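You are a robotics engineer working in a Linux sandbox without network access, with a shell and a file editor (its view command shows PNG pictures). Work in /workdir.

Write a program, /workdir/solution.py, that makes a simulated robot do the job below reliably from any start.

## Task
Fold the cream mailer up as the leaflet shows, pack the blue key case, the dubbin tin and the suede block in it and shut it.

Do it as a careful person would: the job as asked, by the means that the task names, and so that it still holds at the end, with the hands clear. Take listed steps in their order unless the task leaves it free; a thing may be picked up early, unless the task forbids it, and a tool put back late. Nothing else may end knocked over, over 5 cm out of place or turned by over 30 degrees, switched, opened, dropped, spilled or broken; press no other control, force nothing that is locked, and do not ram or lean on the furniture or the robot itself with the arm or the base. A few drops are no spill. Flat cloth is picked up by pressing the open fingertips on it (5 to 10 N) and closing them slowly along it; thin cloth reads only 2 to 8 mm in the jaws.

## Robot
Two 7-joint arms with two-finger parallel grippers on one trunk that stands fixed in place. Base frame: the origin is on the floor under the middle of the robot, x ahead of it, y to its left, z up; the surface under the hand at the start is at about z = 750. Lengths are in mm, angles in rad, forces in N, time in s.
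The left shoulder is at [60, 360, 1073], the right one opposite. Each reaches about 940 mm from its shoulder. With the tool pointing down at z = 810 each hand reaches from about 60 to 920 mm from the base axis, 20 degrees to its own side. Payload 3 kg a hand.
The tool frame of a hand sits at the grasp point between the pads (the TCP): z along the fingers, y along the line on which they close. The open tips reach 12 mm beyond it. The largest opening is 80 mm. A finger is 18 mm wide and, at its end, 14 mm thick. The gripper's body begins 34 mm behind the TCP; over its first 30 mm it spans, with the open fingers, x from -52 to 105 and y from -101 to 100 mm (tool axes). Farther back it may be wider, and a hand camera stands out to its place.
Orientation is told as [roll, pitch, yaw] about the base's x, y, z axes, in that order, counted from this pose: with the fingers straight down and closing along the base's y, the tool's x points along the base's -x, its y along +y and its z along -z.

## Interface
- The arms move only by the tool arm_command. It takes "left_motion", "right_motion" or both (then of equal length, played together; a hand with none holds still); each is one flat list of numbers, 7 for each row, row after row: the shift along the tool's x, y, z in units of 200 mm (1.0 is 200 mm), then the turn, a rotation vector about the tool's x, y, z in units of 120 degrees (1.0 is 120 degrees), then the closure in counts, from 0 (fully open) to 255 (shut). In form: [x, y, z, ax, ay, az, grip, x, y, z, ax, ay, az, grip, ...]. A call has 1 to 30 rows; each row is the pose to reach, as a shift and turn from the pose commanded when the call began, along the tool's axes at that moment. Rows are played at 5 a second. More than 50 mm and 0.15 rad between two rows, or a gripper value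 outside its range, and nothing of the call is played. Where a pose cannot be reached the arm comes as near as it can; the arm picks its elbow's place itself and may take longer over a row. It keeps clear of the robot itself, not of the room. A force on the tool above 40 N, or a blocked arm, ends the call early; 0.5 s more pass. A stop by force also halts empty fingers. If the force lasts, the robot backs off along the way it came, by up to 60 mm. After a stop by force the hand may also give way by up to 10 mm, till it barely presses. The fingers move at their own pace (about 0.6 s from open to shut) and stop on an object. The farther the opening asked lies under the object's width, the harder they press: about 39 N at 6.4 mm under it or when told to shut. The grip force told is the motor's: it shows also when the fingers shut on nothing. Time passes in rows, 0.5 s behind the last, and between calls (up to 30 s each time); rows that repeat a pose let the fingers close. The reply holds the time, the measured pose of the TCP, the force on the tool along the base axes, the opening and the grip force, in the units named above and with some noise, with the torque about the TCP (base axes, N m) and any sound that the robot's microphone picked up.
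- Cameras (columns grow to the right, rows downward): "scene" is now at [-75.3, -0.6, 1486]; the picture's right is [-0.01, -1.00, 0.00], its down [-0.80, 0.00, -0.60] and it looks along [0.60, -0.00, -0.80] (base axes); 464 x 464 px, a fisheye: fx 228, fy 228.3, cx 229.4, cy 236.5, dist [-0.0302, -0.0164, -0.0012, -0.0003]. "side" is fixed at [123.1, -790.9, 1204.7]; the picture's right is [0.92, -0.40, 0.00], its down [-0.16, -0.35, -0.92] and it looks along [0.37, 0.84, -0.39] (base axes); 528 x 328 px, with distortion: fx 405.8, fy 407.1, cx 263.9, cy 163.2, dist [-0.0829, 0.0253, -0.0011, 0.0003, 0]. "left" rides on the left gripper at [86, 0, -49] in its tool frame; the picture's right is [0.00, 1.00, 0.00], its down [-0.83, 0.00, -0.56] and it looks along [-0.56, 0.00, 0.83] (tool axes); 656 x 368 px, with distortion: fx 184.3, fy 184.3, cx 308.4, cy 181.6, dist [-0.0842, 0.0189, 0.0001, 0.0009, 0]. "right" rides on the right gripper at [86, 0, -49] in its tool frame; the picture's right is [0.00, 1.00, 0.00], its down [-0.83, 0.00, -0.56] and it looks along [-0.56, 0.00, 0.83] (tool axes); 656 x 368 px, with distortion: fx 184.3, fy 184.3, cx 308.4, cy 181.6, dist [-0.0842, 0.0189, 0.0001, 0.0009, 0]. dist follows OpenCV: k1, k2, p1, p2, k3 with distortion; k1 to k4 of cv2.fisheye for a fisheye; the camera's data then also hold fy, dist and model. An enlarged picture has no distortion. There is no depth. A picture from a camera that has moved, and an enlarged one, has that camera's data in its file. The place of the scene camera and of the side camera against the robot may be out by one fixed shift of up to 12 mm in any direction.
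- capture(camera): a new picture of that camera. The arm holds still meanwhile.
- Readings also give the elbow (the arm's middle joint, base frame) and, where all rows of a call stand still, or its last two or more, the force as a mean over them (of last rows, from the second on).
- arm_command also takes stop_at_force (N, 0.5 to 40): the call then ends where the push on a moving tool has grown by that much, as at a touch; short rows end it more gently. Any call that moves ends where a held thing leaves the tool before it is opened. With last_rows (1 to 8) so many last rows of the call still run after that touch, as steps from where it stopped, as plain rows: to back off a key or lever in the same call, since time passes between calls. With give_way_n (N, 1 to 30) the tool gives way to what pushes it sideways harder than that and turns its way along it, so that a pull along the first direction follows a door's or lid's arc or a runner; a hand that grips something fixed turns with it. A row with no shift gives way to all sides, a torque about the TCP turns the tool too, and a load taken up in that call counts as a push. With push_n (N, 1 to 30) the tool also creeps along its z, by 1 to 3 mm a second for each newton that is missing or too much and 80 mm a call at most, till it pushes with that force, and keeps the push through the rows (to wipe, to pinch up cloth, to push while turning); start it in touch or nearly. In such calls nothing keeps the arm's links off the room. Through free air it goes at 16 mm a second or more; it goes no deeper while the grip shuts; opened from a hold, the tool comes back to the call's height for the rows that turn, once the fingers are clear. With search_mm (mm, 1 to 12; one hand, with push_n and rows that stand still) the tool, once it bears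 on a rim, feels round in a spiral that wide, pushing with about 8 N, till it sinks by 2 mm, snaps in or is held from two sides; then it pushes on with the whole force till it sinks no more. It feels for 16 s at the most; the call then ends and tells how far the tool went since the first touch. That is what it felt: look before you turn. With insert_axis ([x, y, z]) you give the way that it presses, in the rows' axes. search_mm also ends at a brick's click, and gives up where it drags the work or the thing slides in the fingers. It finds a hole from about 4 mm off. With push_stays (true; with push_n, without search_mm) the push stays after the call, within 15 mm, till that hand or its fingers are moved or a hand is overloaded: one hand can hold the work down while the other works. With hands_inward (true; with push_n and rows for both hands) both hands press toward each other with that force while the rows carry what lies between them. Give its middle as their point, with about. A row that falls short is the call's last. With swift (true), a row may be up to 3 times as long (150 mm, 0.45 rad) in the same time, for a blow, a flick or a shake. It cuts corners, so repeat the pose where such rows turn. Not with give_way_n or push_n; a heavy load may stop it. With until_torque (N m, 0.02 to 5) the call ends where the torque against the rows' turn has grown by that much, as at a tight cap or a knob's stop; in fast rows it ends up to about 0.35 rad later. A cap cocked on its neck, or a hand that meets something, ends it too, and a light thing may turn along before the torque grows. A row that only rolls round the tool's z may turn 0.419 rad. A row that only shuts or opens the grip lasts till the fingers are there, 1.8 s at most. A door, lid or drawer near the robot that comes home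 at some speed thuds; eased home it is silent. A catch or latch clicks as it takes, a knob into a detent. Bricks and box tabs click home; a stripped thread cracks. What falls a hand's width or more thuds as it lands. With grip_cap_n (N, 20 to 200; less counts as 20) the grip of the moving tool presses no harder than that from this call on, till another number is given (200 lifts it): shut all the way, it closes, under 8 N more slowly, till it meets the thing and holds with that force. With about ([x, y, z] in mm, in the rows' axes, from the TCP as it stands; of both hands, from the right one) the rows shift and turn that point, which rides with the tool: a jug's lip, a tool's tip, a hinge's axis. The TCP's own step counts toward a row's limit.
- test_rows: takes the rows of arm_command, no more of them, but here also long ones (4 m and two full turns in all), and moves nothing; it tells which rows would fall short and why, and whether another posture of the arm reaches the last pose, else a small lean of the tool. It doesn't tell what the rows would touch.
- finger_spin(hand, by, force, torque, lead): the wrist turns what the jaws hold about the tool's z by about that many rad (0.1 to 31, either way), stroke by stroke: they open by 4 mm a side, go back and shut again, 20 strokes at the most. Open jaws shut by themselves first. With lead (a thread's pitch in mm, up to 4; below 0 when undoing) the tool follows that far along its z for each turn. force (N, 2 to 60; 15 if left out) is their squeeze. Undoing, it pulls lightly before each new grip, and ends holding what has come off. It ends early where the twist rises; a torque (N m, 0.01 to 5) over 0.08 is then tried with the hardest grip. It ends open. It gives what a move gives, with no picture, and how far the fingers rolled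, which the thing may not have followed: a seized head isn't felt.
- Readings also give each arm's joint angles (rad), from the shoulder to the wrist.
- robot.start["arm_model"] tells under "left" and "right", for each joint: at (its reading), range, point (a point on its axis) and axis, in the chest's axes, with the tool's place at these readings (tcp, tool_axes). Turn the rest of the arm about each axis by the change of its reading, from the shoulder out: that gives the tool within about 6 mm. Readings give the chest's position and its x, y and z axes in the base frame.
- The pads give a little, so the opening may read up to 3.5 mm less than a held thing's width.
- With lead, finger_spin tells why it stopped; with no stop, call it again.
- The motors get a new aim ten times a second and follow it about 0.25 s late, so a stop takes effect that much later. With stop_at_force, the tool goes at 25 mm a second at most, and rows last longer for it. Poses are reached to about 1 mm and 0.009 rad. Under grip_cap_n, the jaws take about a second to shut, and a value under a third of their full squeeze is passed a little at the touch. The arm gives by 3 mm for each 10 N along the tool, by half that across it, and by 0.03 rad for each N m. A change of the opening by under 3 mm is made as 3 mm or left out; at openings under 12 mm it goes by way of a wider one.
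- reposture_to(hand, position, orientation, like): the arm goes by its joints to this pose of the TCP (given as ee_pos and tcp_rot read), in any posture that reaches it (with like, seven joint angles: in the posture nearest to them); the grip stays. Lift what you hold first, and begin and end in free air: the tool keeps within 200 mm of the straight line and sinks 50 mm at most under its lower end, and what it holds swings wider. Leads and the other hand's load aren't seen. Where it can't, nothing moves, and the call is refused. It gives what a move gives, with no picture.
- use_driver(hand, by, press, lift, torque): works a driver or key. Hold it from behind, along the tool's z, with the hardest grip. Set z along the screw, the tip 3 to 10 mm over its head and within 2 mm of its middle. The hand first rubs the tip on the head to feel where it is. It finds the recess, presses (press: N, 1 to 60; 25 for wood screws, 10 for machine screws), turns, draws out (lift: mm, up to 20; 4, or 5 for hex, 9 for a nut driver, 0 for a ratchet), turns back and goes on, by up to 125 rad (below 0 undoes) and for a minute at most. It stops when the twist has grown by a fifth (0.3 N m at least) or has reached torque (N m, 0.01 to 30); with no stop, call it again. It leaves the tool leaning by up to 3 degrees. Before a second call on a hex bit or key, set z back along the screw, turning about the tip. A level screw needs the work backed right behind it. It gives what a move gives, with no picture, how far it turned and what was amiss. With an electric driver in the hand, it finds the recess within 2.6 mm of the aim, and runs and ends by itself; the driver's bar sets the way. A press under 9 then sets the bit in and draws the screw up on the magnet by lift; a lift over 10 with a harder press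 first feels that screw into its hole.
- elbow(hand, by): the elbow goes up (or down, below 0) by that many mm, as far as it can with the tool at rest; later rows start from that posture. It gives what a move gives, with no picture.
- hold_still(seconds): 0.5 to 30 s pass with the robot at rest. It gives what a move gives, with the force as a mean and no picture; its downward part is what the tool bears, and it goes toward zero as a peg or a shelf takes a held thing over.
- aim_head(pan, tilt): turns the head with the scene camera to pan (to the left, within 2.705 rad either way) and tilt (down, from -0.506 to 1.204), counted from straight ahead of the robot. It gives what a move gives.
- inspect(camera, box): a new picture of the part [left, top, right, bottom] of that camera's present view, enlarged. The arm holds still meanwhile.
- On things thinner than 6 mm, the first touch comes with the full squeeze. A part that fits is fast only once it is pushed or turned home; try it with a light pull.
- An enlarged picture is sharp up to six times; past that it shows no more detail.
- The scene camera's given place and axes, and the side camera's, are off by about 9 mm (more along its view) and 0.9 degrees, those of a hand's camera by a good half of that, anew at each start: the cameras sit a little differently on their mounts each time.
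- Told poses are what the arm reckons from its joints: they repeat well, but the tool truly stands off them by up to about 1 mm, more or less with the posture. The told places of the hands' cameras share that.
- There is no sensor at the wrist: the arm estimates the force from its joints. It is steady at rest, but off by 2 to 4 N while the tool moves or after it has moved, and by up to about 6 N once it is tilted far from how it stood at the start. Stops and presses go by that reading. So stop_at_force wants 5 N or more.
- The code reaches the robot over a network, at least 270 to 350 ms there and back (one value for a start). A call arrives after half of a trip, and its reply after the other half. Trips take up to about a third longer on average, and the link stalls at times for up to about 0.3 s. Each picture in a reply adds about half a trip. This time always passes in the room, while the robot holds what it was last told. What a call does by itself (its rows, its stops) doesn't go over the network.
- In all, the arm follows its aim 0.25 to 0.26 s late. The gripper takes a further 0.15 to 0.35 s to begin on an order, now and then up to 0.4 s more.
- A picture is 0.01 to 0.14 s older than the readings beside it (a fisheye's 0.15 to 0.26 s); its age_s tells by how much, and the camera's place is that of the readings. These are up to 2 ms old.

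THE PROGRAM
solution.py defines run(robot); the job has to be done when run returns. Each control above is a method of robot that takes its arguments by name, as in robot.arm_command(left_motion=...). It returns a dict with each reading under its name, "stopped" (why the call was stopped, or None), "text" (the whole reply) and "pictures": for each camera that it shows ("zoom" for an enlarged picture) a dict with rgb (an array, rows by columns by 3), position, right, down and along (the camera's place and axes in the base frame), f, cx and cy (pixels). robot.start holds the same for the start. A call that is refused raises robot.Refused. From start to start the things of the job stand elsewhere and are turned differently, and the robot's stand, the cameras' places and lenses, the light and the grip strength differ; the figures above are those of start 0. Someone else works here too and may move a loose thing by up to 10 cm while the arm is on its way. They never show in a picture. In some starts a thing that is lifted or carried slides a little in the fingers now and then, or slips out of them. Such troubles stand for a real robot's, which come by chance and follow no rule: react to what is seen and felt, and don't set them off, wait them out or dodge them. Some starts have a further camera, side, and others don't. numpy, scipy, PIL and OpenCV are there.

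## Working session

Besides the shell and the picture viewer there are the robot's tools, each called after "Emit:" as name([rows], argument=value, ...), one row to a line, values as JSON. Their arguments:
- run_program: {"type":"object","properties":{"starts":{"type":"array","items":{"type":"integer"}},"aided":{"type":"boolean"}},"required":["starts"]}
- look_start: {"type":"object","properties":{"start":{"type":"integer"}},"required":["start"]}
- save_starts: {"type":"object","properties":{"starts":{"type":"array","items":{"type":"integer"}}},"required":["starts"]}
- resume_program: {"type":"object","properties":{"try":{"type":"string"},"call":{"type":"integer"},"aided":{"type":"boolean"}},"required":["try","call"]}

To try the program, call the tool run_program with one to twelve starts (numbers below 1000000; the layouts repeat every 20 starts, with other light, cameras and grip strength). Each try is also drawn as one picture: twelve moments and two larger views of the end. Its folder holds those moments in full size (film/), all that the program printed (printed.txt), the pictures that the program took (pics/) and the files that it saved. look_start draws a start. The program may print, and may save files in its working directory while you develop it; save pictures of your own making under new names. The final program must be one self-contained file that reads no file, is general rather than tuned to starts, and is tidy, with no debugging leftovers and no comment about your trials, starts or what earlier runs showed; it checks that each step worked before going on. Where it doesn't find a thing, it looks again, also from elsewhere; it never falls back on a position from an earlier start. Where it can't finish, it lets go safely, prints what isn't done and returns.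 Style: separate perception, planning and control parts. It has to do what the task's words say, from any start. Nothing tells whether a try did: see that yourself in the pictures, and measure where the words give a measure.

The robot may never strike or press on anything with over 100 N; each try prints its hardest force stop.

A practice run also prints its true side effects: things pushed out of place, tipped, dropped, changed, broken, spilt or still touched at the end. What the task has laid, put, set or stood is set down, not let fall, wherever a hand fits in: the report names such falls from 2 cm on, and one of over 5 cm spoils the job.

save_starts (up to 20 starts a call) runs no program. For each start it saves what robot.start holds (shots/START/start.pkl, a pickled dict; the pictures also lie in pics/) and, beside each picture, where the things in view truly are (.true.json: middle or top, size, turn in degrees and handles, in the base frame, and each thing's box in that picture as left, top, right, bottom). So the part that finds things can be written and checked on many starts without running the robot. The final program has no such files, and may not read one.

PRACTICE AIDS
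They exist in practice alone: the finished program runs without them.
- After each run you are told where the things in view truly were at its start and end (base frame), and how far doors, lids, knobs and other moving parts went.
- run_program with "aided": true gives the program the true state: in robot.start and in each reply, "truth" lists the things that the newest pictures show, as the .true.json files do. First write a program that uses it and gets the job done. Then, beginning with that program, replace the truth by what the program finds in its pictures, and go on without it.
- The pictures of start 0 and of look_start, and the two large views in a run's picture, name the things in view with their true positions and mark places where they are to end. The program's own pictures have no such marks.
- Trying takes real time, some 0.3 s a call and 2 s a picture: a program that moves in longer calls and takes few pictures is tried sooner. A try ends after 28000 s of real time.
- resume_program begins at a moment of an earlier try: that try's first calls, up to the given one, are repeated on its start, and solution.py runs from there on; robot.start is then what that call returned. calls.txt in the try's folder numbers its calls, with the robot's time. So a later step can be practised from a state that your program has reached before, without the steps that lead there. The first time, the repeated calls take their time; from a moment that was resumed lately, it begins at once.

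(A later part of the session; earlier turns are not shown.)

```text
truly, parts that move: cream mailer right inner wall turns from 90 (shut) to 0 (open) degrees: 0 at the start, 0 to 104.1 on the way, 55 at the end; cream mailer right wall top turns from 90 (shut) to 0 (open) degrees: 0 at the start, -0.1 to 69.7 on the way, 47.5 at the end; cream mailer right outer wall turns from 90 (shut) to 0 (open) degrees: -0 at the start, -0 to 90.5 on the way, 42.4 at the end; cream mailer right front ear turns from 90 (shut) to 0 (open) degrees: -0 at the start, -12.8 to 162.9 on the way, 85.9 at the end; cream mailer left lid wing turns from 90 (shut) to 0 (open) degrees: 0 at the start, 0 to 0.2 on the way, 0.2 at the end; cream mailer left back ear turns from 90 (shut) to 0 (open) degrees: 0 at the start, -18.1 to 150.9 on the way, 78.9 at the end; cream mailer right back ear turns from 90 (shut) to 0 (open) degrees: 0 at the start, -18.1 to 149.9 on the way, 78.5 at the end; cream mailer left wall top turns from 90 (shut) to 0 (open) degrees: 0 at the start, -0.2 to 0.8 on the way, 0.7 at the end
FAILED step 5 the right wall does not lock call 263

start 24: the program ran to its end; ended at 504 s after 244 calls; force stops 3, the hardest at 40 N; side effects: none; picture: runs/045_start24/film.png
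truly, at the start (base frame, mm): cream mailer middle [497.0, 30.0, 751.0], turned -178.0 degrees; blue key case middle [624.0, 351.0, 758.0], turned 118.0 degrees; cream mailer inside top [497.0, 26.0, 753.0], turned -178.0 degrees; dubbin tin middle [708.0, -251.0, 758.0], turned -173.0 degrees; suede block middle [307.0, -217.0, 758.0], turned 91.0 degrees; cream mailer front wall middle [494.0, 117.0, 751.0], turned to 0.0 degrees (shut 90.0, open 0.0); cream mailer left front ear middle [609.0, 119.0, 751.0], turned to -0.0 degrees (shut 90.0, open 0.0); cream mailer left outer wall middle [621.0, 34.0, 751.0], turned to -0.0 degrees (shut 90.0, open 0.0); leaflet middle [814.0, 124.0, 895.0], turned -88.0 degrees; cream mailer left lid wing middle [606.0, -140.0, 751.0], turned to 0.0 degrees (shut 90.0, open 0.0); cream mailer left wall top middle [654.0, 35.0, 751.0], turned to 0.0 degrees (shut 90.0, open 0.0); cream mailer right front ear middle [379.0, 113.0, 751.0], turned to -0.0 degrees (shut 90.0, open 0.0); cream mailer tuck flap middle [503.0, -224.0, 751.0], turned to -0.0 degrees (shut 90.0, open 0.0); cream mailer left inner wall middle [688.0, 35.0, 751.0], turned to 0.0 degrees (shut 90.0, open 0.0); cream mailer lid middle [501.0, -142.0, 751.0], turned to -0.0 degrees (shut 90.0, open 0.0); cream mailer left back ear middle [614.0, -52.0, 751.0], turned to 0.0 degrees (shut 90.0, open 0.0)
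truly, at the end (base frame, mm): cream mailer middle [563.0, -80.0, 751.0], turned -101.0 degrees; blue key case middle [624.0, 351.0, 758.0], turned 118.0 degrees; cream mailer inside top [567.0, -81.0, 753.0], turned -101.0 degrees; dubbin tin middle [704.0, -273.0, 758.0], turned 180.0 degrees; suede block middle [345.0, -282.0, 758.0], turned 90.0 degrees; cream mailer right lid wing middle [623.0, -195.0, 866.0], turned to 27.4 degrees (shut 90.0, open 0.0); cream mailer right front ear middle [509.0, -163.0, 785.0], turned to 86.4 degrees (shut 90.0, open 0.0); cream mailer right back ear middle [586.0, -183.0, 786.0], turned to 74.5 degrees (shut 90.0, open 0.0); cream mailer right wall top middle [533.0, -235.0, 752.0], turned to 0.7 degrees (shut 90.0, open 0.0); cream mailer right outer wall middle [540.0, -202.0, 751.0], turned to -0.0 degrees (shut 90.0, open 0.0); cream mailer right inner wall middle [527.0, -268.0, 752.0], turned to 0.3 degrees (shut 90.0, open 0.0); cream mailer front wall middle [502.0, -69.0, 781.0], turned to 79.7 degrees (shut 90.0, open 0.0); cream mailer lid middle [651.0, -97.0, 863.0], turned to -0.9 degrees (shut 90.0, open 0.0); cream mailer tuck flap middle [664.0, -99.0, 942.0], turned to 23.7 degrees (shut 90.0, open 0.0); cream mailer back wall middle [627.0, -92.0, 781.0], turned to 73.7 degrees (shut 90.0, open 0.0); cream mailer left lid wing middle [671.0, 6.0, 863.0], turned to -1.4 degrees (shut 90.0, open 0.0)
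truly, parts that move: cream mailer front wall turns from 90 (shut) to 0 (open) degrees: 0 at the start, 0 to 143.2 on the way, 79.7 at the end; cream mailer left front ear turns from 90 (shut) to 0 (open) degrees: -0 at the start, -12.2 to 2 on the way, 1.9 at the end; cream mailer left outer wall turns from 90 (shut) to 0 (open) degrees: -0 at the start, -0.4 to 0.4 on the way, 0 at the end; cream mailer left lid wing turns from 90 (shut) to 0 (open) degrees: 0 at the start, -1.5 to 0.2 on the way, -1.4 at the end; cream mailer left wall top turns from 90 (shut) to 0 (open) degrees: 0 at the start, -0.2 to 0 on the way, -0 at the end; cream mailer right front ear turns from 90 (shut) to 0 (open) degrees: -0 at the start, -12.2 to 165 on the way, 86.4 at the end; cream mailer tuck flap turns from 90 (shut) to 0 (open) degrees: -0 at the start, -0 to 53.2 on the way, 23.7 at the end; cream mailer left inner wall turns from 90 (shut) to 0 (open) degrees: 0 at the start, -0.1 to 0.2 on the way, -0 at the end
FAILED step 4 the left front ear springs back call 240

start 26: the program ran to its end; ended at 647 s after 286 calls; force stops 3, the hardest at 40 N; side effects: none; picture: runs/045_start26/film.png
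truly, at the start (base frame, mm): cream mailer middle [421.0, 49.0, 751.0], turned -79.0 degrees; blue key case middle [502.0, 341.0, 758.0], turned -62.0 degrees; cream mailer inside top [424.0, 50.0, 753.0], turned -79.0 degrees; dubbin tin middle [621.0, -203.0, 758.0], turned 161.0 degrees; suede block middle [747.0, -97.0, 758.0], turned -19.0 degrees; cream mailer left back ear middle [483.0, 178.0, 751.0], turned to 0.0 degrees (shut 90.0, open 0.0); cream mailer left inner wall middle [384.0, 237.0, 751.0], turned to 0.0 degrees (shut 90.0, open 0.0); cream mailer left wall top middle [391.0, 204.0, 751.0], turned to 0.0 degrees (shut 90.0, open 0.0); cream mailer left outer wall middle [397.0, 171.0, 751.0], turned to -0.0 degrees (shut 90.0, open 0.0); cream mailer left lid wing middle [571.0, 184.0, 751.0], turned to 0.0 degrees (shut 90.0, open 0.0); cream mailer left front ear middle [315.0, 146.0, 751.0], turned to -0.0 degrees (shut 90.0, open 0.0); cream mailer back wall middle [506.0, 65.0, 751.0], turned to -0.0 degrees (shut 90.0, open 0.0); cream mailer right lid wing middle [610.0, -21.0, 751.0], turned to 0.0 degrees (shut 90.0, open 0.0); cream mailer right back ear middle [526.0, -48.0, 751.0], turned to 0.0 degrees (shut 90.0, open 0.0); cream mailer right inner wall middle [457.0, -139.0, 751.0], turned to 0.0 degrees (shut 90.0, open 0.0); cream mailer lid middle [590.0, 82.0, 751.0], turned to -0.0 degrees (shut 90.0, open 0.0)
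truly, at the end (base frame, mm): cream mailer middle [496.0, 29.0, 751.0], turned -84.0 degrees; blue key case middle [609.0, 339.0, 758.0], turned 0.0 degrees; cream mailer inside top [500.0, 29.0, 753.0], turned -84.0 degrees; dubbin tin middle [620.0, -231.0, 758.0], turned 150.0 degrees; suede block middle [721.0, -231.0, 758.0], turned -90.0 degrees; cream mailer tuck flap middle [566.0, 36.0, 947.0], turned to 25.0 degrees (shut 90.0, open 0.0); cream mailer right lid wing middle [578.0, -67.0, 867.0], turned to 0.1 degrees (shut 90.0, open 0.0); cream mailer right inner wall middle [507.0, -73.0, 816.0], turned to 62.6 degrees (shut 90.0, open 0.0); cream mailer right wall top middle [510.0, -101.0, 803.0], turned to 47.2 degrees (shut 90.0, open 0.0); cream mailer lid middle [567.0, 37.0, 867.0], turned to -0.2 degrees (shut 90.0, open 0.0); cream mailer right front ear middle [471.0, -66.0, 783.0], turned to 86.1 degrees (shut 90.0, open 0.0); cream mailer right outer wall middle [508.0, -83.0, 775.0], turned to 51.2 degrees (shut 90.0, open 0.0); cream mailer right back ear middle [542.0, -61.0, 784.0], turned to 81.0 degrees (shut 90.0, open 0.0); cream mailer front wall middle [436.0, 23.0, 782.0], turned to 83.4 degrees (shut 90.0, open 0.0); cream mailer left lid wing middle [556.0, 140.0, 867.0], turned to 0.5 degrees (shut 90.0, open 0.0); cream mailer back wall middle [556.0, 35.0, 782.0], turned to 82.8 degrees (shut 90.0, open 0.0)
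truly, parts that move: cream mailer left back ear turns from 90 (shut) to 0 (open) degrees: 0 at the start, -21.2 to 150.2 on the way, 79.5 at the end; cream mailer left inner wall turns from 90 (shut) to 0 (open) degrees: 0 at the start, 0 to 0.3 on the way, 0.1 at the end; cream mailer left wall top turns from 90 (shut) to 0 (open) degrees: 0 at the start, -0.3 to 0.2 on the way, -0 at the end; cream mailer left outer wall turns from 90 (shut) to 0 (open) degrees: -0 at the start, -0 to 11.7 on the way, 0 at the end; cream mailer left lid wing turns from 90 (shut) to 0 (open) degrees: 0 at the start, 0 to 0.7 on the way, 0.5 at the end; cream mailer left front ear turns from 90 (shut) to 0 (open) degrees: -0 at the start, -20.5 to 164.5 on the way, 86.1 at the end; cream mailer back wall turns from 90 (shut) to 0 (open) degrees: -0 at the start, -0 to 146.4 on the way, 82.8 at the end; cream mailer right lid wing turns from 90 (shut) to 0 (open) degrees: 0 at the start, 0 to 0.1 on the way, 0.1 at the end
FAILED step 6 the left wall does not lock call 282

start 29: the program ran to its end; ended at 857 s after 365 calls; force stops 0; side effects: none; picture: runs/045_start29/film.png
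truly, at the start (base frame, mm): cream mailer middle [514.0, 136.0, 751.0], turned 147.0 degrees; blue key case middle [490.0, 380.0, 758.0], turned 68.0 degrees; cream mailer inside top [511.0, 133.0, 753.0], turned 147.0 degrees; dubbin tin middle [646.0, -102.0, 758.0], turned -90.0 degrees; suede block middle [573.0, -176.0, 758.0], turned -5.0 degrees; cream mailer right front ear middle [463.0, 271.0, 751.0], turned to -0.0 degrees (shut 90.0, open 0.0); cream mailer right wall top middle [381.0, 222.0, 751.0], turned to 0.0 degrees (shut 90.0, open 0.0); cream mailer right outer wall middle [409.0, 204.0, 751.0], turned to -0.0 degrees (shut 90.0, open 0.0); cream mailer right inner wall middle [353.0, 240.0, 751.0], turned to 0.0 degrees (shut 90.0, open 0.0); cream mailer front wall middle [561.0, 209.0, 751.0], turned to 0.0 degrees (shut 90.0, open 0.0); cream mailer left lid wing middle [508.0, -66.0, 751.0], turned to 0.0 degrees (shut 90.0, open 0.0); cream mailer right back ear middle [371.0, 127.0, 751.0], turned to 0.0 degrees (shut 90.0, open 0.0); cream mailer tuck flap middle [376.0, -77.0, 751.0], turned to -0.0 degrees (shut 90.0, open 0.0); cream mailer lid middle [420.0, -9.0, 751.0], turned to -0.0 degrees (shut 90.0, open 0.0); cream mailer left back ear middle [564.0, 2.0, 751.0], turned to 0.0 degrees (shut 90.0, open 0.0); cream mailer back wall middle [466.0, 63.0, 751.0], turned to -0.0 degrees (shut 90.0, open 0.0)
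truly, at the end (base frame, mm): cream mailer middle [516.0, 104.0, 751.0], turned -92.0 degrees; blue key case middle [517.0, 148.0, 761.0], turned -180.0 degrees; cream mailer inside top [520.0, 103.0, 753.0], turned -92.0 degrees; dubbin tin middle [514.0, 63.0, 761.0], turned -90.0 degrees; suede block middle [516.0, 106.0, 761.0], turned -2.0 degrees
truly, parts that move: cream mailer right front ear turns from 90 (shut) to 0 (open) degrees: -0 at the start, -19.1 to 164.5 on the way, 89.5 at the end; cream mailer right wall top turns from 90 (shut) to 0 (open) degrees: 0 at the start, -0.2 to 89.6 on the way, 87.4 at the end; cream mailer right outer wall turns from 90 (shut) to 0 (open) degrees: -0 at the start, -0 to 90.4 on the way, 89.5 at the end; cream mailer right inner wall turns from 90 (shut) to 0 (open) degrees: 0 at the start, -0.1 to 110.7 on the way, 91.6 at the end; cream mailer front wall turns from 90 (shut) to 0 (open) degrees: 0 at the start, 0 to 145.9 on the way, 89.5 at the end; cream mailer left lid wing turns from 90 (shut) to 0 (open) degrees: 0 at the start, 0 to 172 on the way, 103.7 at the end; cream mailer right back ear turns from 90 (shut) to 0 (open) degrees: 0 at the start, -17.3 to 149.9 on the way, 89.5 at the end; cream mailer tuck flap turns from 90 (shut) to 0 (open) degrees: -0 at the start, -0 to 115.5 on the way, 95.7 at the end
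FAILED step 9 the lid stands open call 361

start 30: the program ran to its end; ended at 287 s after 138 calls; force stops 1, the hardest at 40 N; side effects: none; picture: runs/045_start30/film.png
truly, at the start (base frame, mm): cream mailer middle [418.0, 13.0, 751.0], turned -121.0 degrees; blue key case middle [618.0, 287.0, 758.0], turned -134.0 degrees; cream mailer inside top [421.0, 11.0, 753.0], turned -121.0 degrees; dubbin tin middle [397.0, -253.0, 758.0], turned 164.0 degrees; suede block middle [597.0, -233.0, 758.0], turned 160.0 degrees; cream mailer right lid wing middle [514.0, -165.0, 751.0], turned to 0.0 degrees (shut 90.0, open 0.0); cream mailer tuck flap middle [637.0, -117.0, 751.0], turned to -0.0 degrees (shut 90.0, open 0.0); cream mailer lid middle [566.0, -75.0, 751.0], turned to -0.0 degrees (shut 90.0, open 0.0); leaflet middle [787.0, -26.0, 895.0], turned -101.0 degrees; cream mailer left inner wall middle [515.0, 177.0, 751.0], turned to 0.0 degrees (shut 90.0, open 0.0); cream mailer left wall top middle [498.0, 149.0, 751.0], turned to 0.0 degrees (shut 90.0, open 0.0); cream mailer right back ear middle [433.0, -130.0, 751.0], turned to 0.0 degrees (shut 90.0, open 0.0); cream mailer left outer wall middle [481.0, 120.0, 751.0], turned to -0.0 degrees (shut 90.0, open 0.0); cream mailer left front ear middle [403.0, 155.0, 751.0], turned to -0.0 degrees (shut 90.0, open 0.0); cream mailer left back ear middle [550.0, 68.0, 751.0], turned to 0.0 degrees (shut 90.0, open 0.0); cream mailer back wall middle [493.0, -32.0, 751.0], turned to -0.0 degrees (shut 90.0, open 0.0)
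truly, at the end (base frame, mm): cream mailer middle [349.0, -4.0, 751.0], turned -89.0 degrees; blue key case middle [618.0, 287.0, 758.0], turned -134.0 degrees; cream mailer inside top [353.0, -4.0, 753.0], turned -89.0 degrees; dubbin tin middle [350.0, -287.0, 758.0], turned -90.0 degrees; suede block middle [601.0, -277.0, 758.0], turned 0.0 degrees; cream mailer left inner wall middle [347.0, 188.0, 751.0], turned to 0.1 degrees (shut 90.0, open 0.0); cream mailer left wall top middle [347.0, 154.0, 752.0], turned to -0.1 degrees (shut 90.0, open 0.0); cream mailer left front ear middle [276.0, 111.0, 776.0], turned to -0.0 degrees (shut 90.0, open 0.0); cream mailer left outer wall middle [348.0, 120.0, 752.0], turned to 0.0 degrees (shut 90.0, open 0.0); cream mailer left back ear middle [433.0, 112.0, 752.0], turned to 1.1 degrees (shut 90.0, open 0.0); cream mailer left lid wing middle [521.0, 103.0, 752.0], turned to 0.2 degrees (shut 90.0, open 0.0); cream mailer front wall middle [276.0, -4.0, 777.0], turned to 58.1 degrees (shut 90.0, open 0.0); cream mailer back wall middle [436.0, -3.0, 752.0], turned to 0.0 degrees (shut 90.0, open 0.0); cream mailer lid middle [521.0, -2.0, 751.0], turned to -0.0 degrees (shut 90.0, open 0.0); cream mailer right front ear middle [278.0, -119.0, 776.0], turned to -0.0 degrees (shut 90.0, open 0.0); cream mailer tuck flap middle [603.0, -1.0, 752.0], turned to 0.0 degrees (shut 90.0, open 0.0)
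truly, parts that move: cream mailer right lid wing turns from 90 (shut) to 0 (open) degrees: 0 at the start, 0 to 0.3 on the way, 0.3 at the end; cream mailer tuck flap turns from 90 (shut) to 0 (open) degrees: -0 at the start, -0 to -0 on the way, 0 at the end; cream mailer lid turns from 90 (shut) to 0 (open) degrees: -0 at the start, -0 to -0 on the way, -0 at the end; cream mailer left inner wall turns from 90 (shut) to 0 (open) degrees: 0 at the start, -0.1 to 0.3 on the way, 0.1 at the end; cream mailer left wall top turns from 90 (shut) to 0 (open) degrees: 0 at the start, -0.1 to 0.1 on the way, -0.1 at the end; cream mailer right back ear turns from 90 (shut) to 0 (open) degrees: 0 at the start, 0 to 0.3 on the way, 0.3 at the end; cream mailer left outer wall turns from 90 (shut) to 0 (open) degrees: -0 at the start, -0.5 to 0.4 on the way, 0 at the end; cream mailer left front ear turns from 90 (shut) to 0 (open) degrees: -0 at the start, -0.1 to -0 on the way, -0 at the end
FAILED step 2 the front wall springs back call 134

start 31: the program ran to its end; ended at 370 s after 185 calls; force stops 2, the hardest at 40 N; side effects: none; picture: runs/045_start31/film.png
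truly, at the start (base frame, mm): cream mailer middle [625.0, -182.0, 751.0], turned -5.0 degrees; blue key case middle [537.0, 274.0, 758.0], turned -47.0 degrees; cream mailer inside top [625.0, -178.0, 753.0], turned -5.0 degrees; dubbin tin middle [462.0, -381.0, 758.0], turned 15.0 degrees; suede block middle [774.0, -329.0, 758.0], turned 27.0 degrees; cream mailer lid middle [640.0, -10.0, 751.0], turned to -0.0 degrees (shut 90.0, open 0.0); cream mailer tuck flap middle [647.0, 71.0, 751.0], turned to -0.0 degrees (shut 90.0, open 0.0); cream mailer left lid wing middle [535.0, -1.0, 751.0], turned to 0.0 degrees (shut 90.0, open 0.0); cream mailer back wall middle [632.0, -95.0, 751.0], turned to -0.0 degrees (shut 90.0, open 0.0); cream mailer right lid wing middle [744.0, -19.0, 751.0], turned to 0.0 degrees (shut 90.0, open 0.0); cream mailer left back ear middle [518.0, -87.0, 751.0], turned to 0.0 degrees (shut 90.0, open 0.0); leaflet middle [910.0, 26.0, 895.0], turned -86.0 degrees; cream mailer right back ear middle [747.0, -107.0, 751.0], turned to 0.0 degrees (shut 90.0, open 0.0); cream mailer left front ear middle [503.0, -258.0, 751.0], turned to -0.0 degrees (shut 90.0, open 0.0); cream mailer left outer wall middle [501.0, -172.0, 751.0], turned to -0.0 degrees (shut 90.0, open 0.0); cream mailer left wall top middle [468.0, -169.0, 751.0], turned to 0.0 degrees (shut 90.0, open 0.0)
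truly, at the end (base frame, mm): cream mailer middle [432.0, 1.0, 752.0], turned -91.0 degrees; blue key case middle [612.0, 280.0, 758.0], turned 0.0 degrees; cream mailer inside top [436.0, 1.0, 753.0], turned -91.0 degrees; dubbin tin middle [592.0, -380.0, 758.0], turned 30.0 degrees; suede block middle [772.0, -351.0, 758.0], turned 0.0 degrees; cream mailer left inner wall middle [435.0, 192.0, 751.0], turned to 0.0 degrees (shut 90.0, open 0.0); cream mailer left wall top middle [435.0, 159.0, 751.0], turned to -0.0 degrees (shut 90.0, open 0.0); cream mailer left front ear middle [372.0, 117.0, 780.0], turned to -0.3 degrees (shut 90.0, open 0.0); cream mailer left outer wall middle [434.0, 125.0, 752.0], turned to -0.0 degrees (shut 90.0, open 0.0); cream mailer left back ear middle [520.0, 115.0, 752.0], turned to 0.3 degrees (shut 90.0, open 0.0); cream mailer left lid wing middle [607.0, 103.0, 752.0], turned to 0.3 degrees (shut 90.0, open 0.0); cream mailer front wall middle [370.0, 2.0, 781.0], turned to 78.8 degrees (shut 90.0, open 0.0); cream mailer back wall middle [520.0, 0.0, 751.0], turned to -0.0 degrees (shut 90.0, open 0.0); cream mailer tuck flap middle [687.0, -2.0, 752.0], turned to 0.2 degrees (shut 90.0, open 0.0); cream mailer lid middle [605.0, -1.0, 752.0], turned to 0.0 degrees (shut 90.0, open 0.0); leaflet middle [911.0, 26.0, 895.0], turned -86.0 degrees
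truly, parts that move: cream mailer lid turns from 90 (shut) to 0 (open) degrees: -0 at the start, -0 to 0.1 on the way, 0 at the end; cream mailer tuck flap turns from 90 (shut) to 0 (open) degrees: -0 at the start, -0 to 1.4 on the way, 0.2 at the end; cream mailer left lid wing turns from 90 (shut) to 0 (open) degrees: 0 at the start, 0 to 0.3 on the way, 0.3 at the end; cream mailer back wall turns from 90 (shut) to 0 (open) degrees: -0 at the start, -0.1 to -0 on the way, -0 at the end; cream mailer right lid wing turns from 90 (shut) to 0 (open) degrees: 0 at the start, 0 to 0.3 on the way, 0.3 at the end; cream mailer left back ear turns from 90 (shut) to 0 (open) degrees: 0 at the start, 0 to 0.4 on the way, 0.3 at the end; cream mailer right back ear turns from 90 (shut) to 0 (open) degrees: 0 at the start, 0 to 0.4 on the way, 0.4 at the end; cream mailer left front ear turns from 90 (shut) to 0 (open) degrees: -0 at the start, -11.6 to 0.1 on the way, -0.3 at the end
FAILED step 3 the tuck flap stays flat call 181

start 34: the program ran to its end; ended at 212 s after 105 calls; force stops 2, the hardest at 40 N; side effects: none; picture: runs/045_start34/film.png
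truly, at the start (base frame, mm): cream mailer middle [530.0, 0.0, 751.0], turned 67.0 degrees; blue key case middle [587.0, 334.0, 758.0], turned 70.0 degrees; cream mailer inside top [526.0, 1.0, 753.0], turned 67.0 degrees; dubbin tin middle [401.0, -285.0, 758.0], turned -69.0 degrees; suede block middle [619.0, -249.0, 758.0], turned 6.0 degrees; cream mailer left inner wall middle [454.0, -176.0, 751.0], turned to 0.0 degrees (shut 90.0, open 0.0); cream mailer left wall top middle [467.0, -145.0, 751.0], turned to 0.0 degrees (shut 90.0, open 0.0); cream mailer left front ear middle [563.0, -140.0, 751.0], turned to -0.0 degrees (shut 90.0, open 0.0); cream mailer left outer wall middle [480.0, -114.0, 751.0], turned to -0.0 degrees (shut 90.0, open 0.0); cream mailer left back ear middle [406.0, -72.0, 751.0], turned to 0.0 degrees (shut 90.0, open 0.0); cream mailer front wall middle [609.0, -35.0, 751.0], turned to 0.0 degrees (shut 90.0, open 0.0); cream mailer right back ear middle [497.0, 139.0, 751.0], turned to 0.0 degrees (shut 90.0, open 0.0); cream mailer right inner wall middle [606.0, 175.0, 751.0], turned to 0.0 degrees (shut 90.0, open 0.0); cream mailer right wall top middle [593.0, 144.0, 751.0], turned to 0.0 degrees (shut 90.0, open 0.0); cream mailer right lid wing middle [413.0, 164.0, 751.0], turned to 0.0 degrees (shut 90.0, open 0.0); cream mailer right outer wall middle [579.0, 113.0, 751.0], turned to -0.0 degrees (shut 90.0, open 0.0)
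truly, at the end (base frame, mm): cream mailer middle [514.0, 9.0, 752.0], turned 66.0 degrees; blue key case middle [617.0, 330.0, 758.0], turned -180.0 degrees; cream mailer inside top [510.0, 11.0, 753.0], turned 66.0 degrees; dubbin tin middle [376.0, -280.0, 758.0], turned -30.0 degrees; suede block middle [627.0, -290.0, 758.0], turned 0.0 degrees; cream mailer front wall middle [592.0, -27.0, 758.0], turned to 12.1 degrees (shut 90.0, open 0.0); cream mailer left front ear middle [544.0, -131.0, 758.0], turned to 0.0 degrees (shut 90.0, open 0.0); cream mailer left outer wall middle [463.0, -104.0, 752.0], turned to 0.4 degrees (shut 90.0, open 0.0); cream mailer right front ear middle [639.0, 78.0, 758.0], turned to 0.1 degrees (shut 90.0, open 0.0); cream mailer left wall top middle [449.0, -135.0, 752.0], turned to -0.1 degrees (shut 90.0, open 0.0); cream mailer back wall middle [435.0, 45.0, 751.0], turned to -0.0 degrees (shut 90.0, open 0.0); cream mailer left inner wall middle [435.0, -165.0, 752.0], turned to -0.1 degrees (shut 90.0, open 0.0); cream mailer right outer wall middle [565.0, 122.0, 752.0], turned to 0.2 degrees (shut 90.0, open 0.0); cream mailer left back ear middle [388.0, -60.0, 752.0], turned to 0.0 degrees (shut 90.0, open 0.0); cream mailer right wall top middle [579.0, 153.0, 752.0], turned to -0.1 degrees (shut 90.0, open 0.0); leaflet middle [876.0, 50.0, 895.0], turned -90.0 degrees
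truly, parts that move: cream mailer left inner wall turns from 90 (shut) to 0 (open) degrees: 0 at the start, -0.1 to 0 on the way, -0.1 at the end; cream mailer left wall top turns from 90 (shut) to 0 (open) degrees: 0 at the start, -0.1 to 0 on the way, -0.1 at the end; cream mailer left front ear turns from 90 (shut) to 0 (open) degrees: -0 at the start, -0 to -0 on the way, 0 at the end; cream mailer left outer wall turns from 90 (shut) to 0 (open) degrees: -0 at the start, -0 to 0.9 on the way, 0.4 at the end; cream mailer left back ear turns from 90 (shut) to 0 (open) degrees: 0 at the start, 0 to 0 on the way, 0 at the end; cream mailer front wall turns from 90 (shut) to 0 (open) degrees: 0 at the start, 0 to 33.2 on the way, 12.1 at the end; cream mailer right back ear turns from 90 (shut) to 0 (open) degrees: 0 at the start, 0 to 0 on the way, 0 at the end; cream mailer right inner wall turns from 90 (shut) to 0 (open) degrees: 0 at the start, 0 to 0 on the way, -0 at the end
FAILED step 2 the front flap stays flat call 101

start 37: the program ran to its end; ended at 349 s after 167 calls; force stops 1, the hardest at 40 N; side effects: none; picture: runs/045_start37/film.png
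truly, at the start (base frame, mm): cream mailer middle [403.0, 3.0, 751.0], turned -91.0 degrees; blue key case middle [623.0, 299.0, 758.0], turned -105.0 degrees; cream mailer inside top [407.0, 2.0, 753.0], turned -91.0 degrees; dubbin tin middle [423.0, -266.0, 758.0], turned 6.0 degrees; suede block middle [618.0, -175.0, 758.0], turned -155.0 degrees; cream mailer left back ear middle [490.0, 117.0, 751.0], turned to 0.0 degrees (shut 90.0, open 0.0); cream mailer left inner wall middle [405.0, 194.0, 751.0], turned to 0.0 degrees (shut 90.0, open 0.0); cream mailer left wall top middle [405.0, 160.0, 751.0], turned to 0.0 degrees (shut 90.0, open 0.0); cream mailer left outer wall middle [404.0, 127.0, 751.0], turned to -0.0 degrees (shut 90.0, open 0.0); cream mailer left lid wing middle [577.0, 105.0, 751.0], turned to 0.0 degrees (shut 90.0, open 0.0); cream mailer left front ear middle [318.0, 118.0, 751.0], turned to -0.0 degrees (shut 90.0, open 0.0); cream mailer back wall middle [490.0, 2.0, 751.0], turned to -0.0 degrees (shut 90.0, open 0.0); cream mailer right inner wall middle [401.0, -189.0, 751.0], turned to 0.0 degrees (shut 90.0, open 0.0); cream mailer lid middle [575.0, 1.0, 751.0], turned to -0.0 degrees (shut 90.0, open 0.0); cream mailer right back ear middle [487.0, -113.0, 751.0], turned to 0.0 degrees (shut 90.0, open 0.0); cream mailer right lid wing middle [575.0, -104.0, 751.0], turned to 0.0 degrees (shut 90.0, open 0.0)
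truly, at the end (base frame, mm): cream mailer middle [246.0, -39.0, 752.0], turned -97.0 degrees; blue key case middle [623.0, 299.0, 758.0], turned -105.0 degrees; cream mailer inside top [250.0, -40.0, 753.0], turned -97.0 degrees; dubbin tin middle [526.0, -276.0, 758.0], turned -60.0 degrees; suede block middle [616.0, -347.0, 758.0], turned -90.0 degrees; cream mailer left inner wall middle [270.0, 151.0, 752.0], turned to 0.1 degrees (shut 90.0, open 0.0); cream mailer left wall top middle [266.0, 118.0, 752.0], turned to 0.1 degrees (shut 90.0, open 0.0); cream mailer left outer wall middle [262.0, 84.0, 752.0], turned to -0.2 degrees (shut 90.0, open 0.0); cream mailer left front ear middle [190.0, 84.0, 777.0], turned to -0.3 degrees (shut 90.0, open 0.0); cream mailer left back ear middle [346.0, 64.0, 752.0], turned to 0.1 degrees (shut 90.0, open 0.0); cream mailer left lid wing middle [431.0, 43.0, 759.0], turned to 0.4 degrees (shut 90.0, open 0.0); cream mailer front wall middle [175.0, -30.0, 777.0], turned to 59.4 degrees (shut 90.0, open 0.0); cream mailer back wall middle [333.0, -50.0, 752.0], turned to -0.1 degrees (shut 90.0, open 0.0); cream mailer lid middle [417.0, -60.0, 759.0], turned to 7.5 degrees (shut 90.0, open 0.0); cream mailer tuck flap middle [494.0, -70.0, 780.0], turned to 24.0 degrees (shut 90.0, open 0.0); cream mailer right front ear middle [162.0, -144.0, 777.0], turned to 1.1 degrees (shut 90.0, open 0.0)
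truly, parts that move: cream mailer left back ear turns from 90 (shut) to 0 (open) degrees: 0 at the start, 0 to 0.2 on the way, 0.1 at the end; cream mailer left inner wall turns from 90 (shut) to 0 (open) degrees: 0 at the start, -0.1 to 1.8 on the way, 0.1 at the end; cream mailer left wall top turns from 90 (shut) to 0 (open) degrees: 0 at the start, -0.2 to 1.5 on the way, 0.1 at the end; cream mailer left outer wall turns from 90 (shut) to 0 (open) degrees: -0 at the start, -0.6 to 2.3 on the way, -0.2 at the end; cream mailer left lid wing turns from 90 (shut) to 0 (open) degrees: 0 at the start, 0 to 0.5 on the way, 0.4 at the end; cream mailer left front ear turns from 90 (shut) to 0 (open) degrees: -0 at the start, -0.3 to -0 on the way, -0.3 at the end; cream mailer back wall turns from 90 (shut) to 0 (open) degrees: -0 at the start, -0.1 to 14.9 on the way, -0.1 at the end; cream mailer right inner wall turns from 90 (shut) to 0 (open) degrees: 0 at the start, -0.1 to 0 on the way, -0.1 at the end
FAILED step 3 the back wall does not stand call 163

start 38: the program ran to its end; ended at 331 s after 164 calls; force stops 1, the hardest at 40 N; side effects: none; picture: runs/045_start38/film.png
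truly, at the start (base frame, mm): cream mailer middle [456.0, 34.0, 751.0], turned -75.0 degrees; blue key case middle [694.0, 280.0, 758.0], turned 79.0 degrees; cream mailer inside top [460.0, 35.0, 753.0], turned -75.0 degrees; dubbin tin middle [724.0, -172.0, 758.0], turned 80.0 degrees; suede block middle [613.0, -211.0, 758.0], turned 58.0 degrees; cream mailer left lid wing middle [595.0, 181.0, 751.0], turned to 0.0 degrees (shut 90.0, open 0.0); cream mailer left back ear middle [508.0, 168.0, 751.0], turned to 0.0 degrees (shut 90.0, open 0.0); cream mailer left wall top middle [414.0, 186.0, 751.0], turned to 0.0 degrees (shut 90.0, open 0.0); cream mailer left inner wall middle [405.0, 218.0, 751.0], turned to 0.0 degrees (shut 90.0, open 0.0); cream mailer left outer wall middle [423.0, 154.0, 751.0], turned to -0.0 degrees (shut 90.0, open 0.0); cream mailer lid middle [622.0, 80.0, 751.0], turned to -0.0 degrees (shut 90.0, open 0.0); cream mailer back wall middle [540.0, 57.0, 751.0], turned to -0.0 degrees (shut 90.0, open 0.0); cream mailer right inner wall middle [507.0, -150.0, 751.0], turned to 0.0 degrees (shut 90.0, open 0.0); cream mailer right wall top middle [498.0, -118.0, 751.0], turned to 0.0 degrees (shut 90.0, open 0.0); cream mailer tuck flap middle [701.0, 102.0, 751.0], turned to -0.0 degrees (shut 90.0, open 0.0); cream mailer left front ear middle [343.0, 122.0, 751.0], turned to -0.0 degrees (shut 90.0, open 0.0)
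truly, at the end (base frame, mm): cream mailer middle [435.0, 64.0, 752.0], turned -90.0 degrees; blue key case middle [693.0, 342.0, 758.0], turned -180.0 degrees; cream mailer inside top [439.0, 64.0, 753.0], turned -90.0 degrees; dubbin tin middle [723.0, -206.0, 758.0], turned 90.0 degrees; suede block middle [613.0, -211.0, 758.0], turned 58.0 degrees; cream mailer left inner wall middle [435.0, 256.0, 751.0], turned to 0.2 degrees (shut 90.0, open 0.0); cream mailer left wall top middle [435.0, 222.0, 752.0], turned to -0.1 degrees (shut 90.0, open 0.0); cream mailer left front ear middle [363.0, 180.0, 777.0], turned to 0.0 degrees (shut 90.0, open 0.0); cream mailer left outer wall middle [435.0, 188.0, 752.0], turned to -0.1 degrees (shut 90.0, open 0.0); cream mailer left back ear middle [517.0, 179.0, 766.0], turned to 0.1 degrees (shut 90.0, open 0.0); cream mailer left lid wing middle [593.0, 168.0, 809.0], turned to 0.2 degrees (shut 90.0, open 0.0); cream mailer front wall middle [362.0, 65.0, 777.0], turned to 58.7 degrees (shut 90.0, open 0.0); cream mailer back wall middle [518.0, 64.0, 767.0], turned to 29.7 degrees (shut 90.0, open 0.0); cream mailer lid middle [592.0, 64.0, 809.0], turned to -0.2 degrees (shut 90.0, open 0.0); cream mailer tuck flap middle [656.0, 64.0, 857.0], turned to 22.1 degrees (shut 90.0, open 0.0); cream mailer right front ear middle [363.0, -50.0, 776.0], turned to -0.0 degrees (shut 90.0, open 0.0)
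truly, parts that move: cream mailer left lid wing turns from 90 (shut) to 0 (open) degrees: 0 at the start, 0 to 0.2 on the way, 0.2 at the end; cream mailer left back ear turns from 90 (shut) to 0 (open) degrees: 0 at the start, 0 to 0.2 on the way, 0.1 at the end; cream mailer left wall top turns from 90 (shut) to 0 (open) degrees: 0 at the start, -0.2 to 0.3 on the way, -0.1 at the end; cream mailer left inner wall turns from 90 (shut) to 0 (open) degrees: 0 at the start, 0 to 0.7 on the way, 0.2 at the end; cream mailer left outer wall turns from 90 (shut) to 0 (open) degrees: -0 at the start, -1.1 to 0.3 on the way, -0.1 at the end; cream mailer lid turns from 90 (shut) to 0 (open) degrees: -0 at the start, -0.3 to 11 on the way, -0.2 at the end; cream mailer back wall turns from 90 (shut) to 0 (open) degrees: -0 at the start, -0.1 to 78.7 on the way, 29.7 at the end; cream mailer right inner wall turns from 90 (shut) to 0 (open) degrees: 0 at the start, 0 to 0 on the way, -0 at the end
FAILED step 3 the back wall does not stand call 160

start 39: the program ran to its end; ended at 294 s after 141 calls; force stops 2, the hardest at 40 N; side effects: none; picture: runs/045_start39/film.png
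truly, at the start (base frame, mm): cream mailer middle [535.0, 36.0, 751.0], turned 82.0 degrees; blue key case middle [578.0, 332.0, 758.0], turned 136.0 degrees; cream mailer inside top [531.0, 37.0, 753.0], turned 82.0 degrees; dubbin tin middle [569.0, -248.0, 758.0], turned 47.0 degrees; suede block middle [737.0, -217.0, 758.0], turned -137.0 degrees; cream mailer left inner wall middle [510.0, -153.0, 751.0], turned to 0.0 degrees (shut 90.0, open 0.0); cream mailer left wall top middle [514.0, -120.0, 751.0], turned to 0.0 degrees (shut 90.0, open 0.0); cream mailer left outer wall middle [518.0, -87.0, 751.0], turned to -0.0 degrees (shut 90.0, open 0.0); cream mailer left back ear middle [435.0, -66.0, 751.0], turned to 0.0 degrees (shut 90.0, open 0.0); cream mailer left front ear middle [605.0, -89.0, 751.0], turned to -0.0 degrees (shut 90.0, open 0.0); cream mailer right inner wall middle [560.0, 226.0, 751.0], turned to 0.0 degrees (shut 90.0, open 0.0); cream mailer left lid wing middle [349.0, -45.0, 751.0], turned to 0.0 degrees (shut 90.0, open 0.0); cream mailer right wall top middle [555.0, 193.0, 751.0], turned to 0.0 degrees (shut 90.0, open 0.0); cream mailer right front ear middle [635.0, 139.0, 751.0], turned to -0.0 degrees (shut 90.0, open 0.0); cream mailer right outer wall middle [551.0, 159.0, 751.0], turned to -0.0 degrees (shut 90.0, open 0.0); cream mailer back wall middle [448.0, 48.0, 751.0], turned to -0.0 degrees (shut 90.0, open 0.0)
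truly, at the end (base frame, mm): cream mailer middle [450.0, 3.0, 752.0], turned -87.0 degrees; blue key case middle [612.0, 336.0, 758.0], turned 180.0 degrees; cream mailer inside top [454.0, 3.0, 753.0], turned -87.0 degrees; dubbin tin middle [592.0, -304.0, 758.0], turned 60.0 degrees; suede block middle [732.0, -274.0, 758.0], turned 180.0 degrees; cream mailer left inner wall middle [439.0, 193.0, 752.0], turned to 0.1 degrees (shut 90.0, open 0.0); cream mailer left wall top middle [440.0, 160.0, 752.0], turned to 0.0 degrees (shut 90.0, open 0.0); cream mailer left front ear middle [374.0, 113.0, 778.0], turned to 0.0 degrees (shut 90.0, open 0.0); cream mailer left outer wall middle [442.0, 126.0, 752.0], turned to -0.1 degrees (shut 90.0, open 0.0); cream mailer left back ear middle [529.0, 122.0, 752.0], turned to 0.1 degrees (shut 90.0, open 0.0); cream mailer left lid wing middle [616.0, 117.0, 752.0], turned to 0.2 degrees (shut 90.0, open 0.0); cream mailer front wall middle [381.0, -1.0, 779.0], turned to 64.9 degrees (shut 90.0, open 0.0); cream mailer back wall middle [537.0, 8.0, 752.0], turned to -0.2 degrees (shut 90.0, open 0.0); cream mailer lid middle [622.0, 13.0, 752.0], turned to 0.2 degrees (shut 90.0, open 0.0); cream mailer right front ear middle [388.0, -116.0, 778.0], turned to -0.0 degrees (shut 90.0, open 0.0); cream mailer tuck flap middle [703.0, 18.0, 752.0], turned to 0.0 degrees (shut 90.0, open 0.0)
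truly, parts that move: cream mailer left inner wall turns from 90 (shut) to 0 (open) degrees: 0 at the start, 0 to 0.2 on the way, 0.1 at the end; cream mailer left wall top turns from 90 (shut) to 0 (open) degrees: 0 at the start, -0.2 to 0 on the way, 0 at the end; cream mailer left outer wall turns from 90 (shut) to 0 (open) degrees: -0 at the start, -0.2 to 0.5 on the way, -0.1 at the end; cream mailer left back ear turns from 90 (shut) to 0 (open) degrees: 0 at the start, 0 to 0.1 on the way, 0.1 at the end; cream mailer left front ear turns from 90 (shut) to 0 (open) degrees: -0 at the start, -0 to -0 on the way, 0 at the end; cream mailer right inner wall turns from 90 (shut) to 0 (open) degrees: 0 at the start, 0 to 0.1 on the way, 0.1 at the end; cream mailer left lid wing turns from 90 (shut) to 0 (open) degrees: 0 at the start, 0 to 0.2 on the way, 0.2 at the end; cream mailer right wall top turns from 90 (shut) to 0 (open) degrees: 0 at the start, 0 to 0.1 on the way, 0.1 at the end
FAILED step 2 the front wall springs back call 137
```

```bash
cd /workdir; for s in 20 22 23 24 26 29 30 31 34 37 38 39; do echo "-- $s"; grep -E '!!|out of reach' runs/045_start$s/log.txt | grep -v "held thing" | sed -E 's/\|.*(!!|row [0-9]+ |The (left|right))/ \1/' | cut -c1-175 | head -5; done
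```

```text
-- 20
#75 160s crease:1478 L(-199.9 -2.3 4.4)(0 -3 22) w69.3 R(-34.8 -51.1 56.8)(1 -2 -0) w30.4  row 9 (row 9: the arm would meet the other arm; short by 5.0 mm and 0.07 rad) 
#76 162s back_off:1197 L(-199.9 -2.3 4.4)(1 -4 22) w69.3 R(-34.6 -50.3 56.8)(0 -2 0) w55.4  row 1 (row 1: the arm would meet the other arm; short by 6.0 mm and 0.0 rad) 
#77 163s back_off:1197 L(-199.9 -2.3 4.4)(1 -4 22) w69.3 R(-34.6 -50.3 56.8)(0 -2 0) w55.4  row 1 (row 1: the arm would meet the other arm; short by 19.0 mm and 0.0 rad) 
#104 217s swing:1494 L(-200.3 -4.4 4.4)(-0 -4 22) w69.3 R(-40.0 57.3 186.7)(1 1 1) w43.9  row 25 (row 25: the arm would meet the other arm; short by 12.0 mm and 0.0 rad) 
#105 218s back_off:1197 L(-200.3 -4.4 4.4)(-0 -4 22) w69.3 R(-39.8 57.3 186.2)(1 0 0) w68.9  row 1 (row 1: the arm would meet the other arm; short by 6.0 mm and 0.0 rad) 
-- 22
#26 51s park:1371 L(-285.9 111.9 32.4)(1 -2 1) w74.4 j4:4  row 4 (row 4: the arm would meet the robot's body; short by 6.0 mm and 0.0 rad) 
#99 218s crease:1478 L(-200.8 -2.0 4.3)(2 -3 22) w69.6 R(-34.3 -71.1 53.7)(-0 1 -1) w30.9 j2:7  row 5 (row 5: the arm would meet the robot's body; short by 8.0 mm and 0.052 ra
#101 222s back_off:1197 L(-200.8 -2.0 4.3)(2 -3 21) w69.6 R(-34.5 -95.8 99.1)(-0 1 -0) w55.9 j2:3  row 3 (row 3: the arm would meet the robot's body; short by 23.0 mm and 0.0 
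#108 235s crease:1478 L(-201.2 -2.0 4.3)(3 -3 22) w69.6 R(-35.0 -71.6 53.2)(0 -1 -1) w29.5 j2:8  row 5 (row 5: the arm would meet the robot's body; short by 9.0 mm and 0.07 ra
#110 238s back_off:1197 L(-201.2 -2.0 4.3)(3 -3 22) w69.6 R(-34.6 -96.7 98.5)(1 1 -0) w54.6 j2:2  row 3 (row 3: the arm would meet the robot's body; short by 23.0 mm and 0.0 r
-- 23
#63 126s lever:1412 L(36.7 -67.6 26.9)(-2 -2 4) w68.4  row 2 (left hand): the force on the tool passed its limit at 40 N (the readings
#237 511s roll_and_lock:1553 R(84.2 -9.3 30.4)(-0 0 2) w14.4  row 15 (left hand): the force on the tool passed its limit at 40 N (the reading
#246 525s stand_by:1137 L(-183.0 2.4 237.2)(-0 1 0) w79.9 j7:0  row 12 (row 12: joint 7 at its end (1 is at the shoulder); short by 3.0 mm and 0.052 rad) 
#255 557s roll_and_lock:1553 R(76.0 -6.7 61.3)(0 1 7) w42.5  row 5 (right hand): the force on the tool passed its limit at 40 N (the reading
-- 24
#45 91s lever:1411 L(33.2 -73.8 13.6)(-0 -1 2) w70.6  row 7 (left hand): the force on the tool passed its limit at 40 N (the readings
#55 112s lever:1412 L(32.3 -71.7 22.5)(-1 1 4) w74.6  row 3 (left hand): the force on the tool passed its limit at 40 N (the readings
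#162 337s sweep:1519 L(-200.7 -0.6 4.3)(-1 -1 16) w69.8 R(22.1 26.8 40.1)(0 -1 -0) w76.1  row 22 (row 22: the arm would meet the other arm; short by 4.0 mm and 0.035 rad) 
#185 383s sweep:1518 L(-157.0 45.9 19.3)(1 1 0) w75.6  row 4 (right hand): the force on the tool passed its limit at 40 N (the reading
#204 427s sweep:1519 L(-23.7 26.1 38.1)(-4 -0 -1) w76.3  row 22 (row 22: the arm would meet the other arm; short by 5.0 mm and 0.052 rad) 
-- 26
#54 117s lever:1412 R(-36.3 -69.7 22.5)(-1 -4 5) w75.2  row 2 (right hand): the force on the tool passed its limit at 40 N (the reading
#239 547s roll_and_lock:1553 R(87.5 -9.9 28.3)(-1 -2 0) w9.7  row 17 (left hand): the force on the tool passed its limit at 40 N (the reading
#252 574s stand_by:1137 L(-194.9 2.1 232.1)(1 0 2) w79.4 j7:0  row 13 (row 13: joint 7 at its end (1 is at the shoulder); short by 8.0 mm and 0.122 rad) 
#274 629s hold_front:1532 R(72.0 -62.2 71.4)(-2 -2 4) w53.7  row 4 (right hand): the force on the tool passed its limit at 40 N (the reading
-- 29
-- 30
#119 259s crease:1478 L(-199.9 -1.0 4.5)(1 -0 24) w70.2 R(-35.2 -54.1 57.0)(-1 -3 0) w29.9  row 9 (row 9: the arm would meet the other arm; short by 7.0 mm and 0.105 rad) 
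#120 260s back_off:1197 L(-199.9 -1.0 4.5)(1 -0 24) w70.2 R(-35.1 -54.4 57.1)(-1 -2 1) w54.8  row 1 (row 1: the arm would meet the other arm; short by 6.0 mm and 0.0 rad) 
#121 262s back_off:1197 L(-199.9 -1.0 4.5)(1 -0 24) w70.2 R(-35.1 -54.4 57.1)(-1 -2 1) w54.8  row 1 (row 1: the arm would meet the other arm; short by 19.0 mm and 0.0 rad) 
#128 274s crease:1478 R(-35.4 -72.6 63.4)(-2 0 0) w29.6  row 4 (right hand): the force on the tool passed its limit at 40 N (the reading
#130 277s back_off:1197 R(-35.2 -110.7 178.9)(-2 -2 -1) w54.8  row 6 (row 6: the arm would meet the other arm; short by 19.0 mm and 0.0 rad) 
-- 31
#78 161s lever:1411 R(-31.5 -74.2 11.4)(1 -0 4) w70.8  row 6 (right hand): the force on the tool passed its limit at 40 N (the reading
#167 341s lever:1411 R(-21.1 247.2 10.6)(1 -1 2) w62.8  row 5 (left hand): the force on the tool passed its limit at 40 N (the readings
-- 34
#70 147s lever:1409 R(-32.6 -75.9 1.9)(1 3 3) w78.0  row 1 (right hand): the force on the tool passed its limit at 40 N (the reading
#95 198s lever:1409 R(-33.1 -76.4 3.4)(-1 1 2) w77.3  row 1 (right hand): the force on the tool passed its limit at 40 N (the reading
-- 37
#94 207s crease:1478 L(-200.6 -1.9 4.6)(-1 -2 25) w69.9 R(-35.6 -48.2 57.0)(-0 0 -1) w30.3  row 10 (row 10: the arm would meet the other arm; short by 7.0 mm and 0.105 rad) 
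#95 209s back_off:1197 L(-200.6 -1.9 4.6)(-1 -2 25) w69.9 R(-35.5 -48.5 57.0)(-0 1 -1) w55.1  row 1 (row 1: the arm would meet the other arm; short by 6.0 mm and 0.0 rad) 
#96 210s back_off:1197 L(-200.6 -1.9 4.6)(-1 -2 25) w69.9 R(-35.5 -48.5 57.0)(0 1 -1) w55.1  row 1 (row 1: the arm would meet the other arm; short by 19.0 mm and 0.0 rad) 
#110 240s lever:1411 R(-19.9 242.6 13.3)(1 3 5) w64.8  row 7 (right hand): the force on the tool passed its limit at 40 N (the reading
#133 292s swing:1494 L(-197.9 7.5 5.6)(0 -7 11) w71.0 R(-39.7 66.6 187.8)(3 6 4) w45.1  row 25 (row 25: the arm would meet the other arm; short by 22.0 mm and 0.0 rad) 
-- 38
#67 140s lever:1412 R(-35.6 -66.8 28.0)(-3 3 2) w68.9  row 3 (right hand): the force on the tool passed its limit at 40 N (the reading
#101 209s crease:1478 L(-199.6 -1.7 4.5)(1 -3 20) w70.0 R(-35.0 -46.7 56.6)(-1 -2 -2) w30.1  row 10 (row 10: the arm would meet the other arm; short by 4.0 mm and 0.07 rad) 
#102 210s back_off:1197 L(-199.6 -1.7 4.5)(1 -3 21) w70.0 R(-34.8 -46.1 56.9)(-0 -1 -1) w55.3  row 1 (row 1: the arm would meet the other arm; short by 5.0 mm and 0.0 rad) 
#103 211s back_off:1197 L(-199.6 -1.7 4.5)(1 -3 21) w70.0 R(-34.8 -46.2 56.9)(-0 -1 -1) w55.3  row 1 (row 1: the arm would meet the other arm; short by 19.0 mm and 0.0 rad) 
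#130 273s swing:1494 L(-199.5 -2.9 4.5)(-0 -3 20) w70.0 R(-40.6 45.3 189.1)(0 3 -0) w44.4  row 26 (row 26: the arm would meet the other arm; short by 26.0 mm and 0.087 rad) 
-- 39
#54 112s lever:1411 R(-31.7 -71.7 16.7)(-1 -2 4) w67.9  row 7 (right hand): the force on the tool passed its limit at 40 N (the reading
#71 146s lever:1409 R(-34.3 -76.9 5.1)(0 -1 2) w74.4  row 1 (right hand): the force on the tool passed its limit at 40 N (the reading
#131 280s crease:1478 L(-198.9 -0.4 4.3)(-1 0 17) w69.8 R(-35.0 -16.3 46.9)(-0 -2 0) w31.0 j3:2  row 15 (row 15: the arm would meet the other arm; short by 8.0 mm and 0.0 rad)
```

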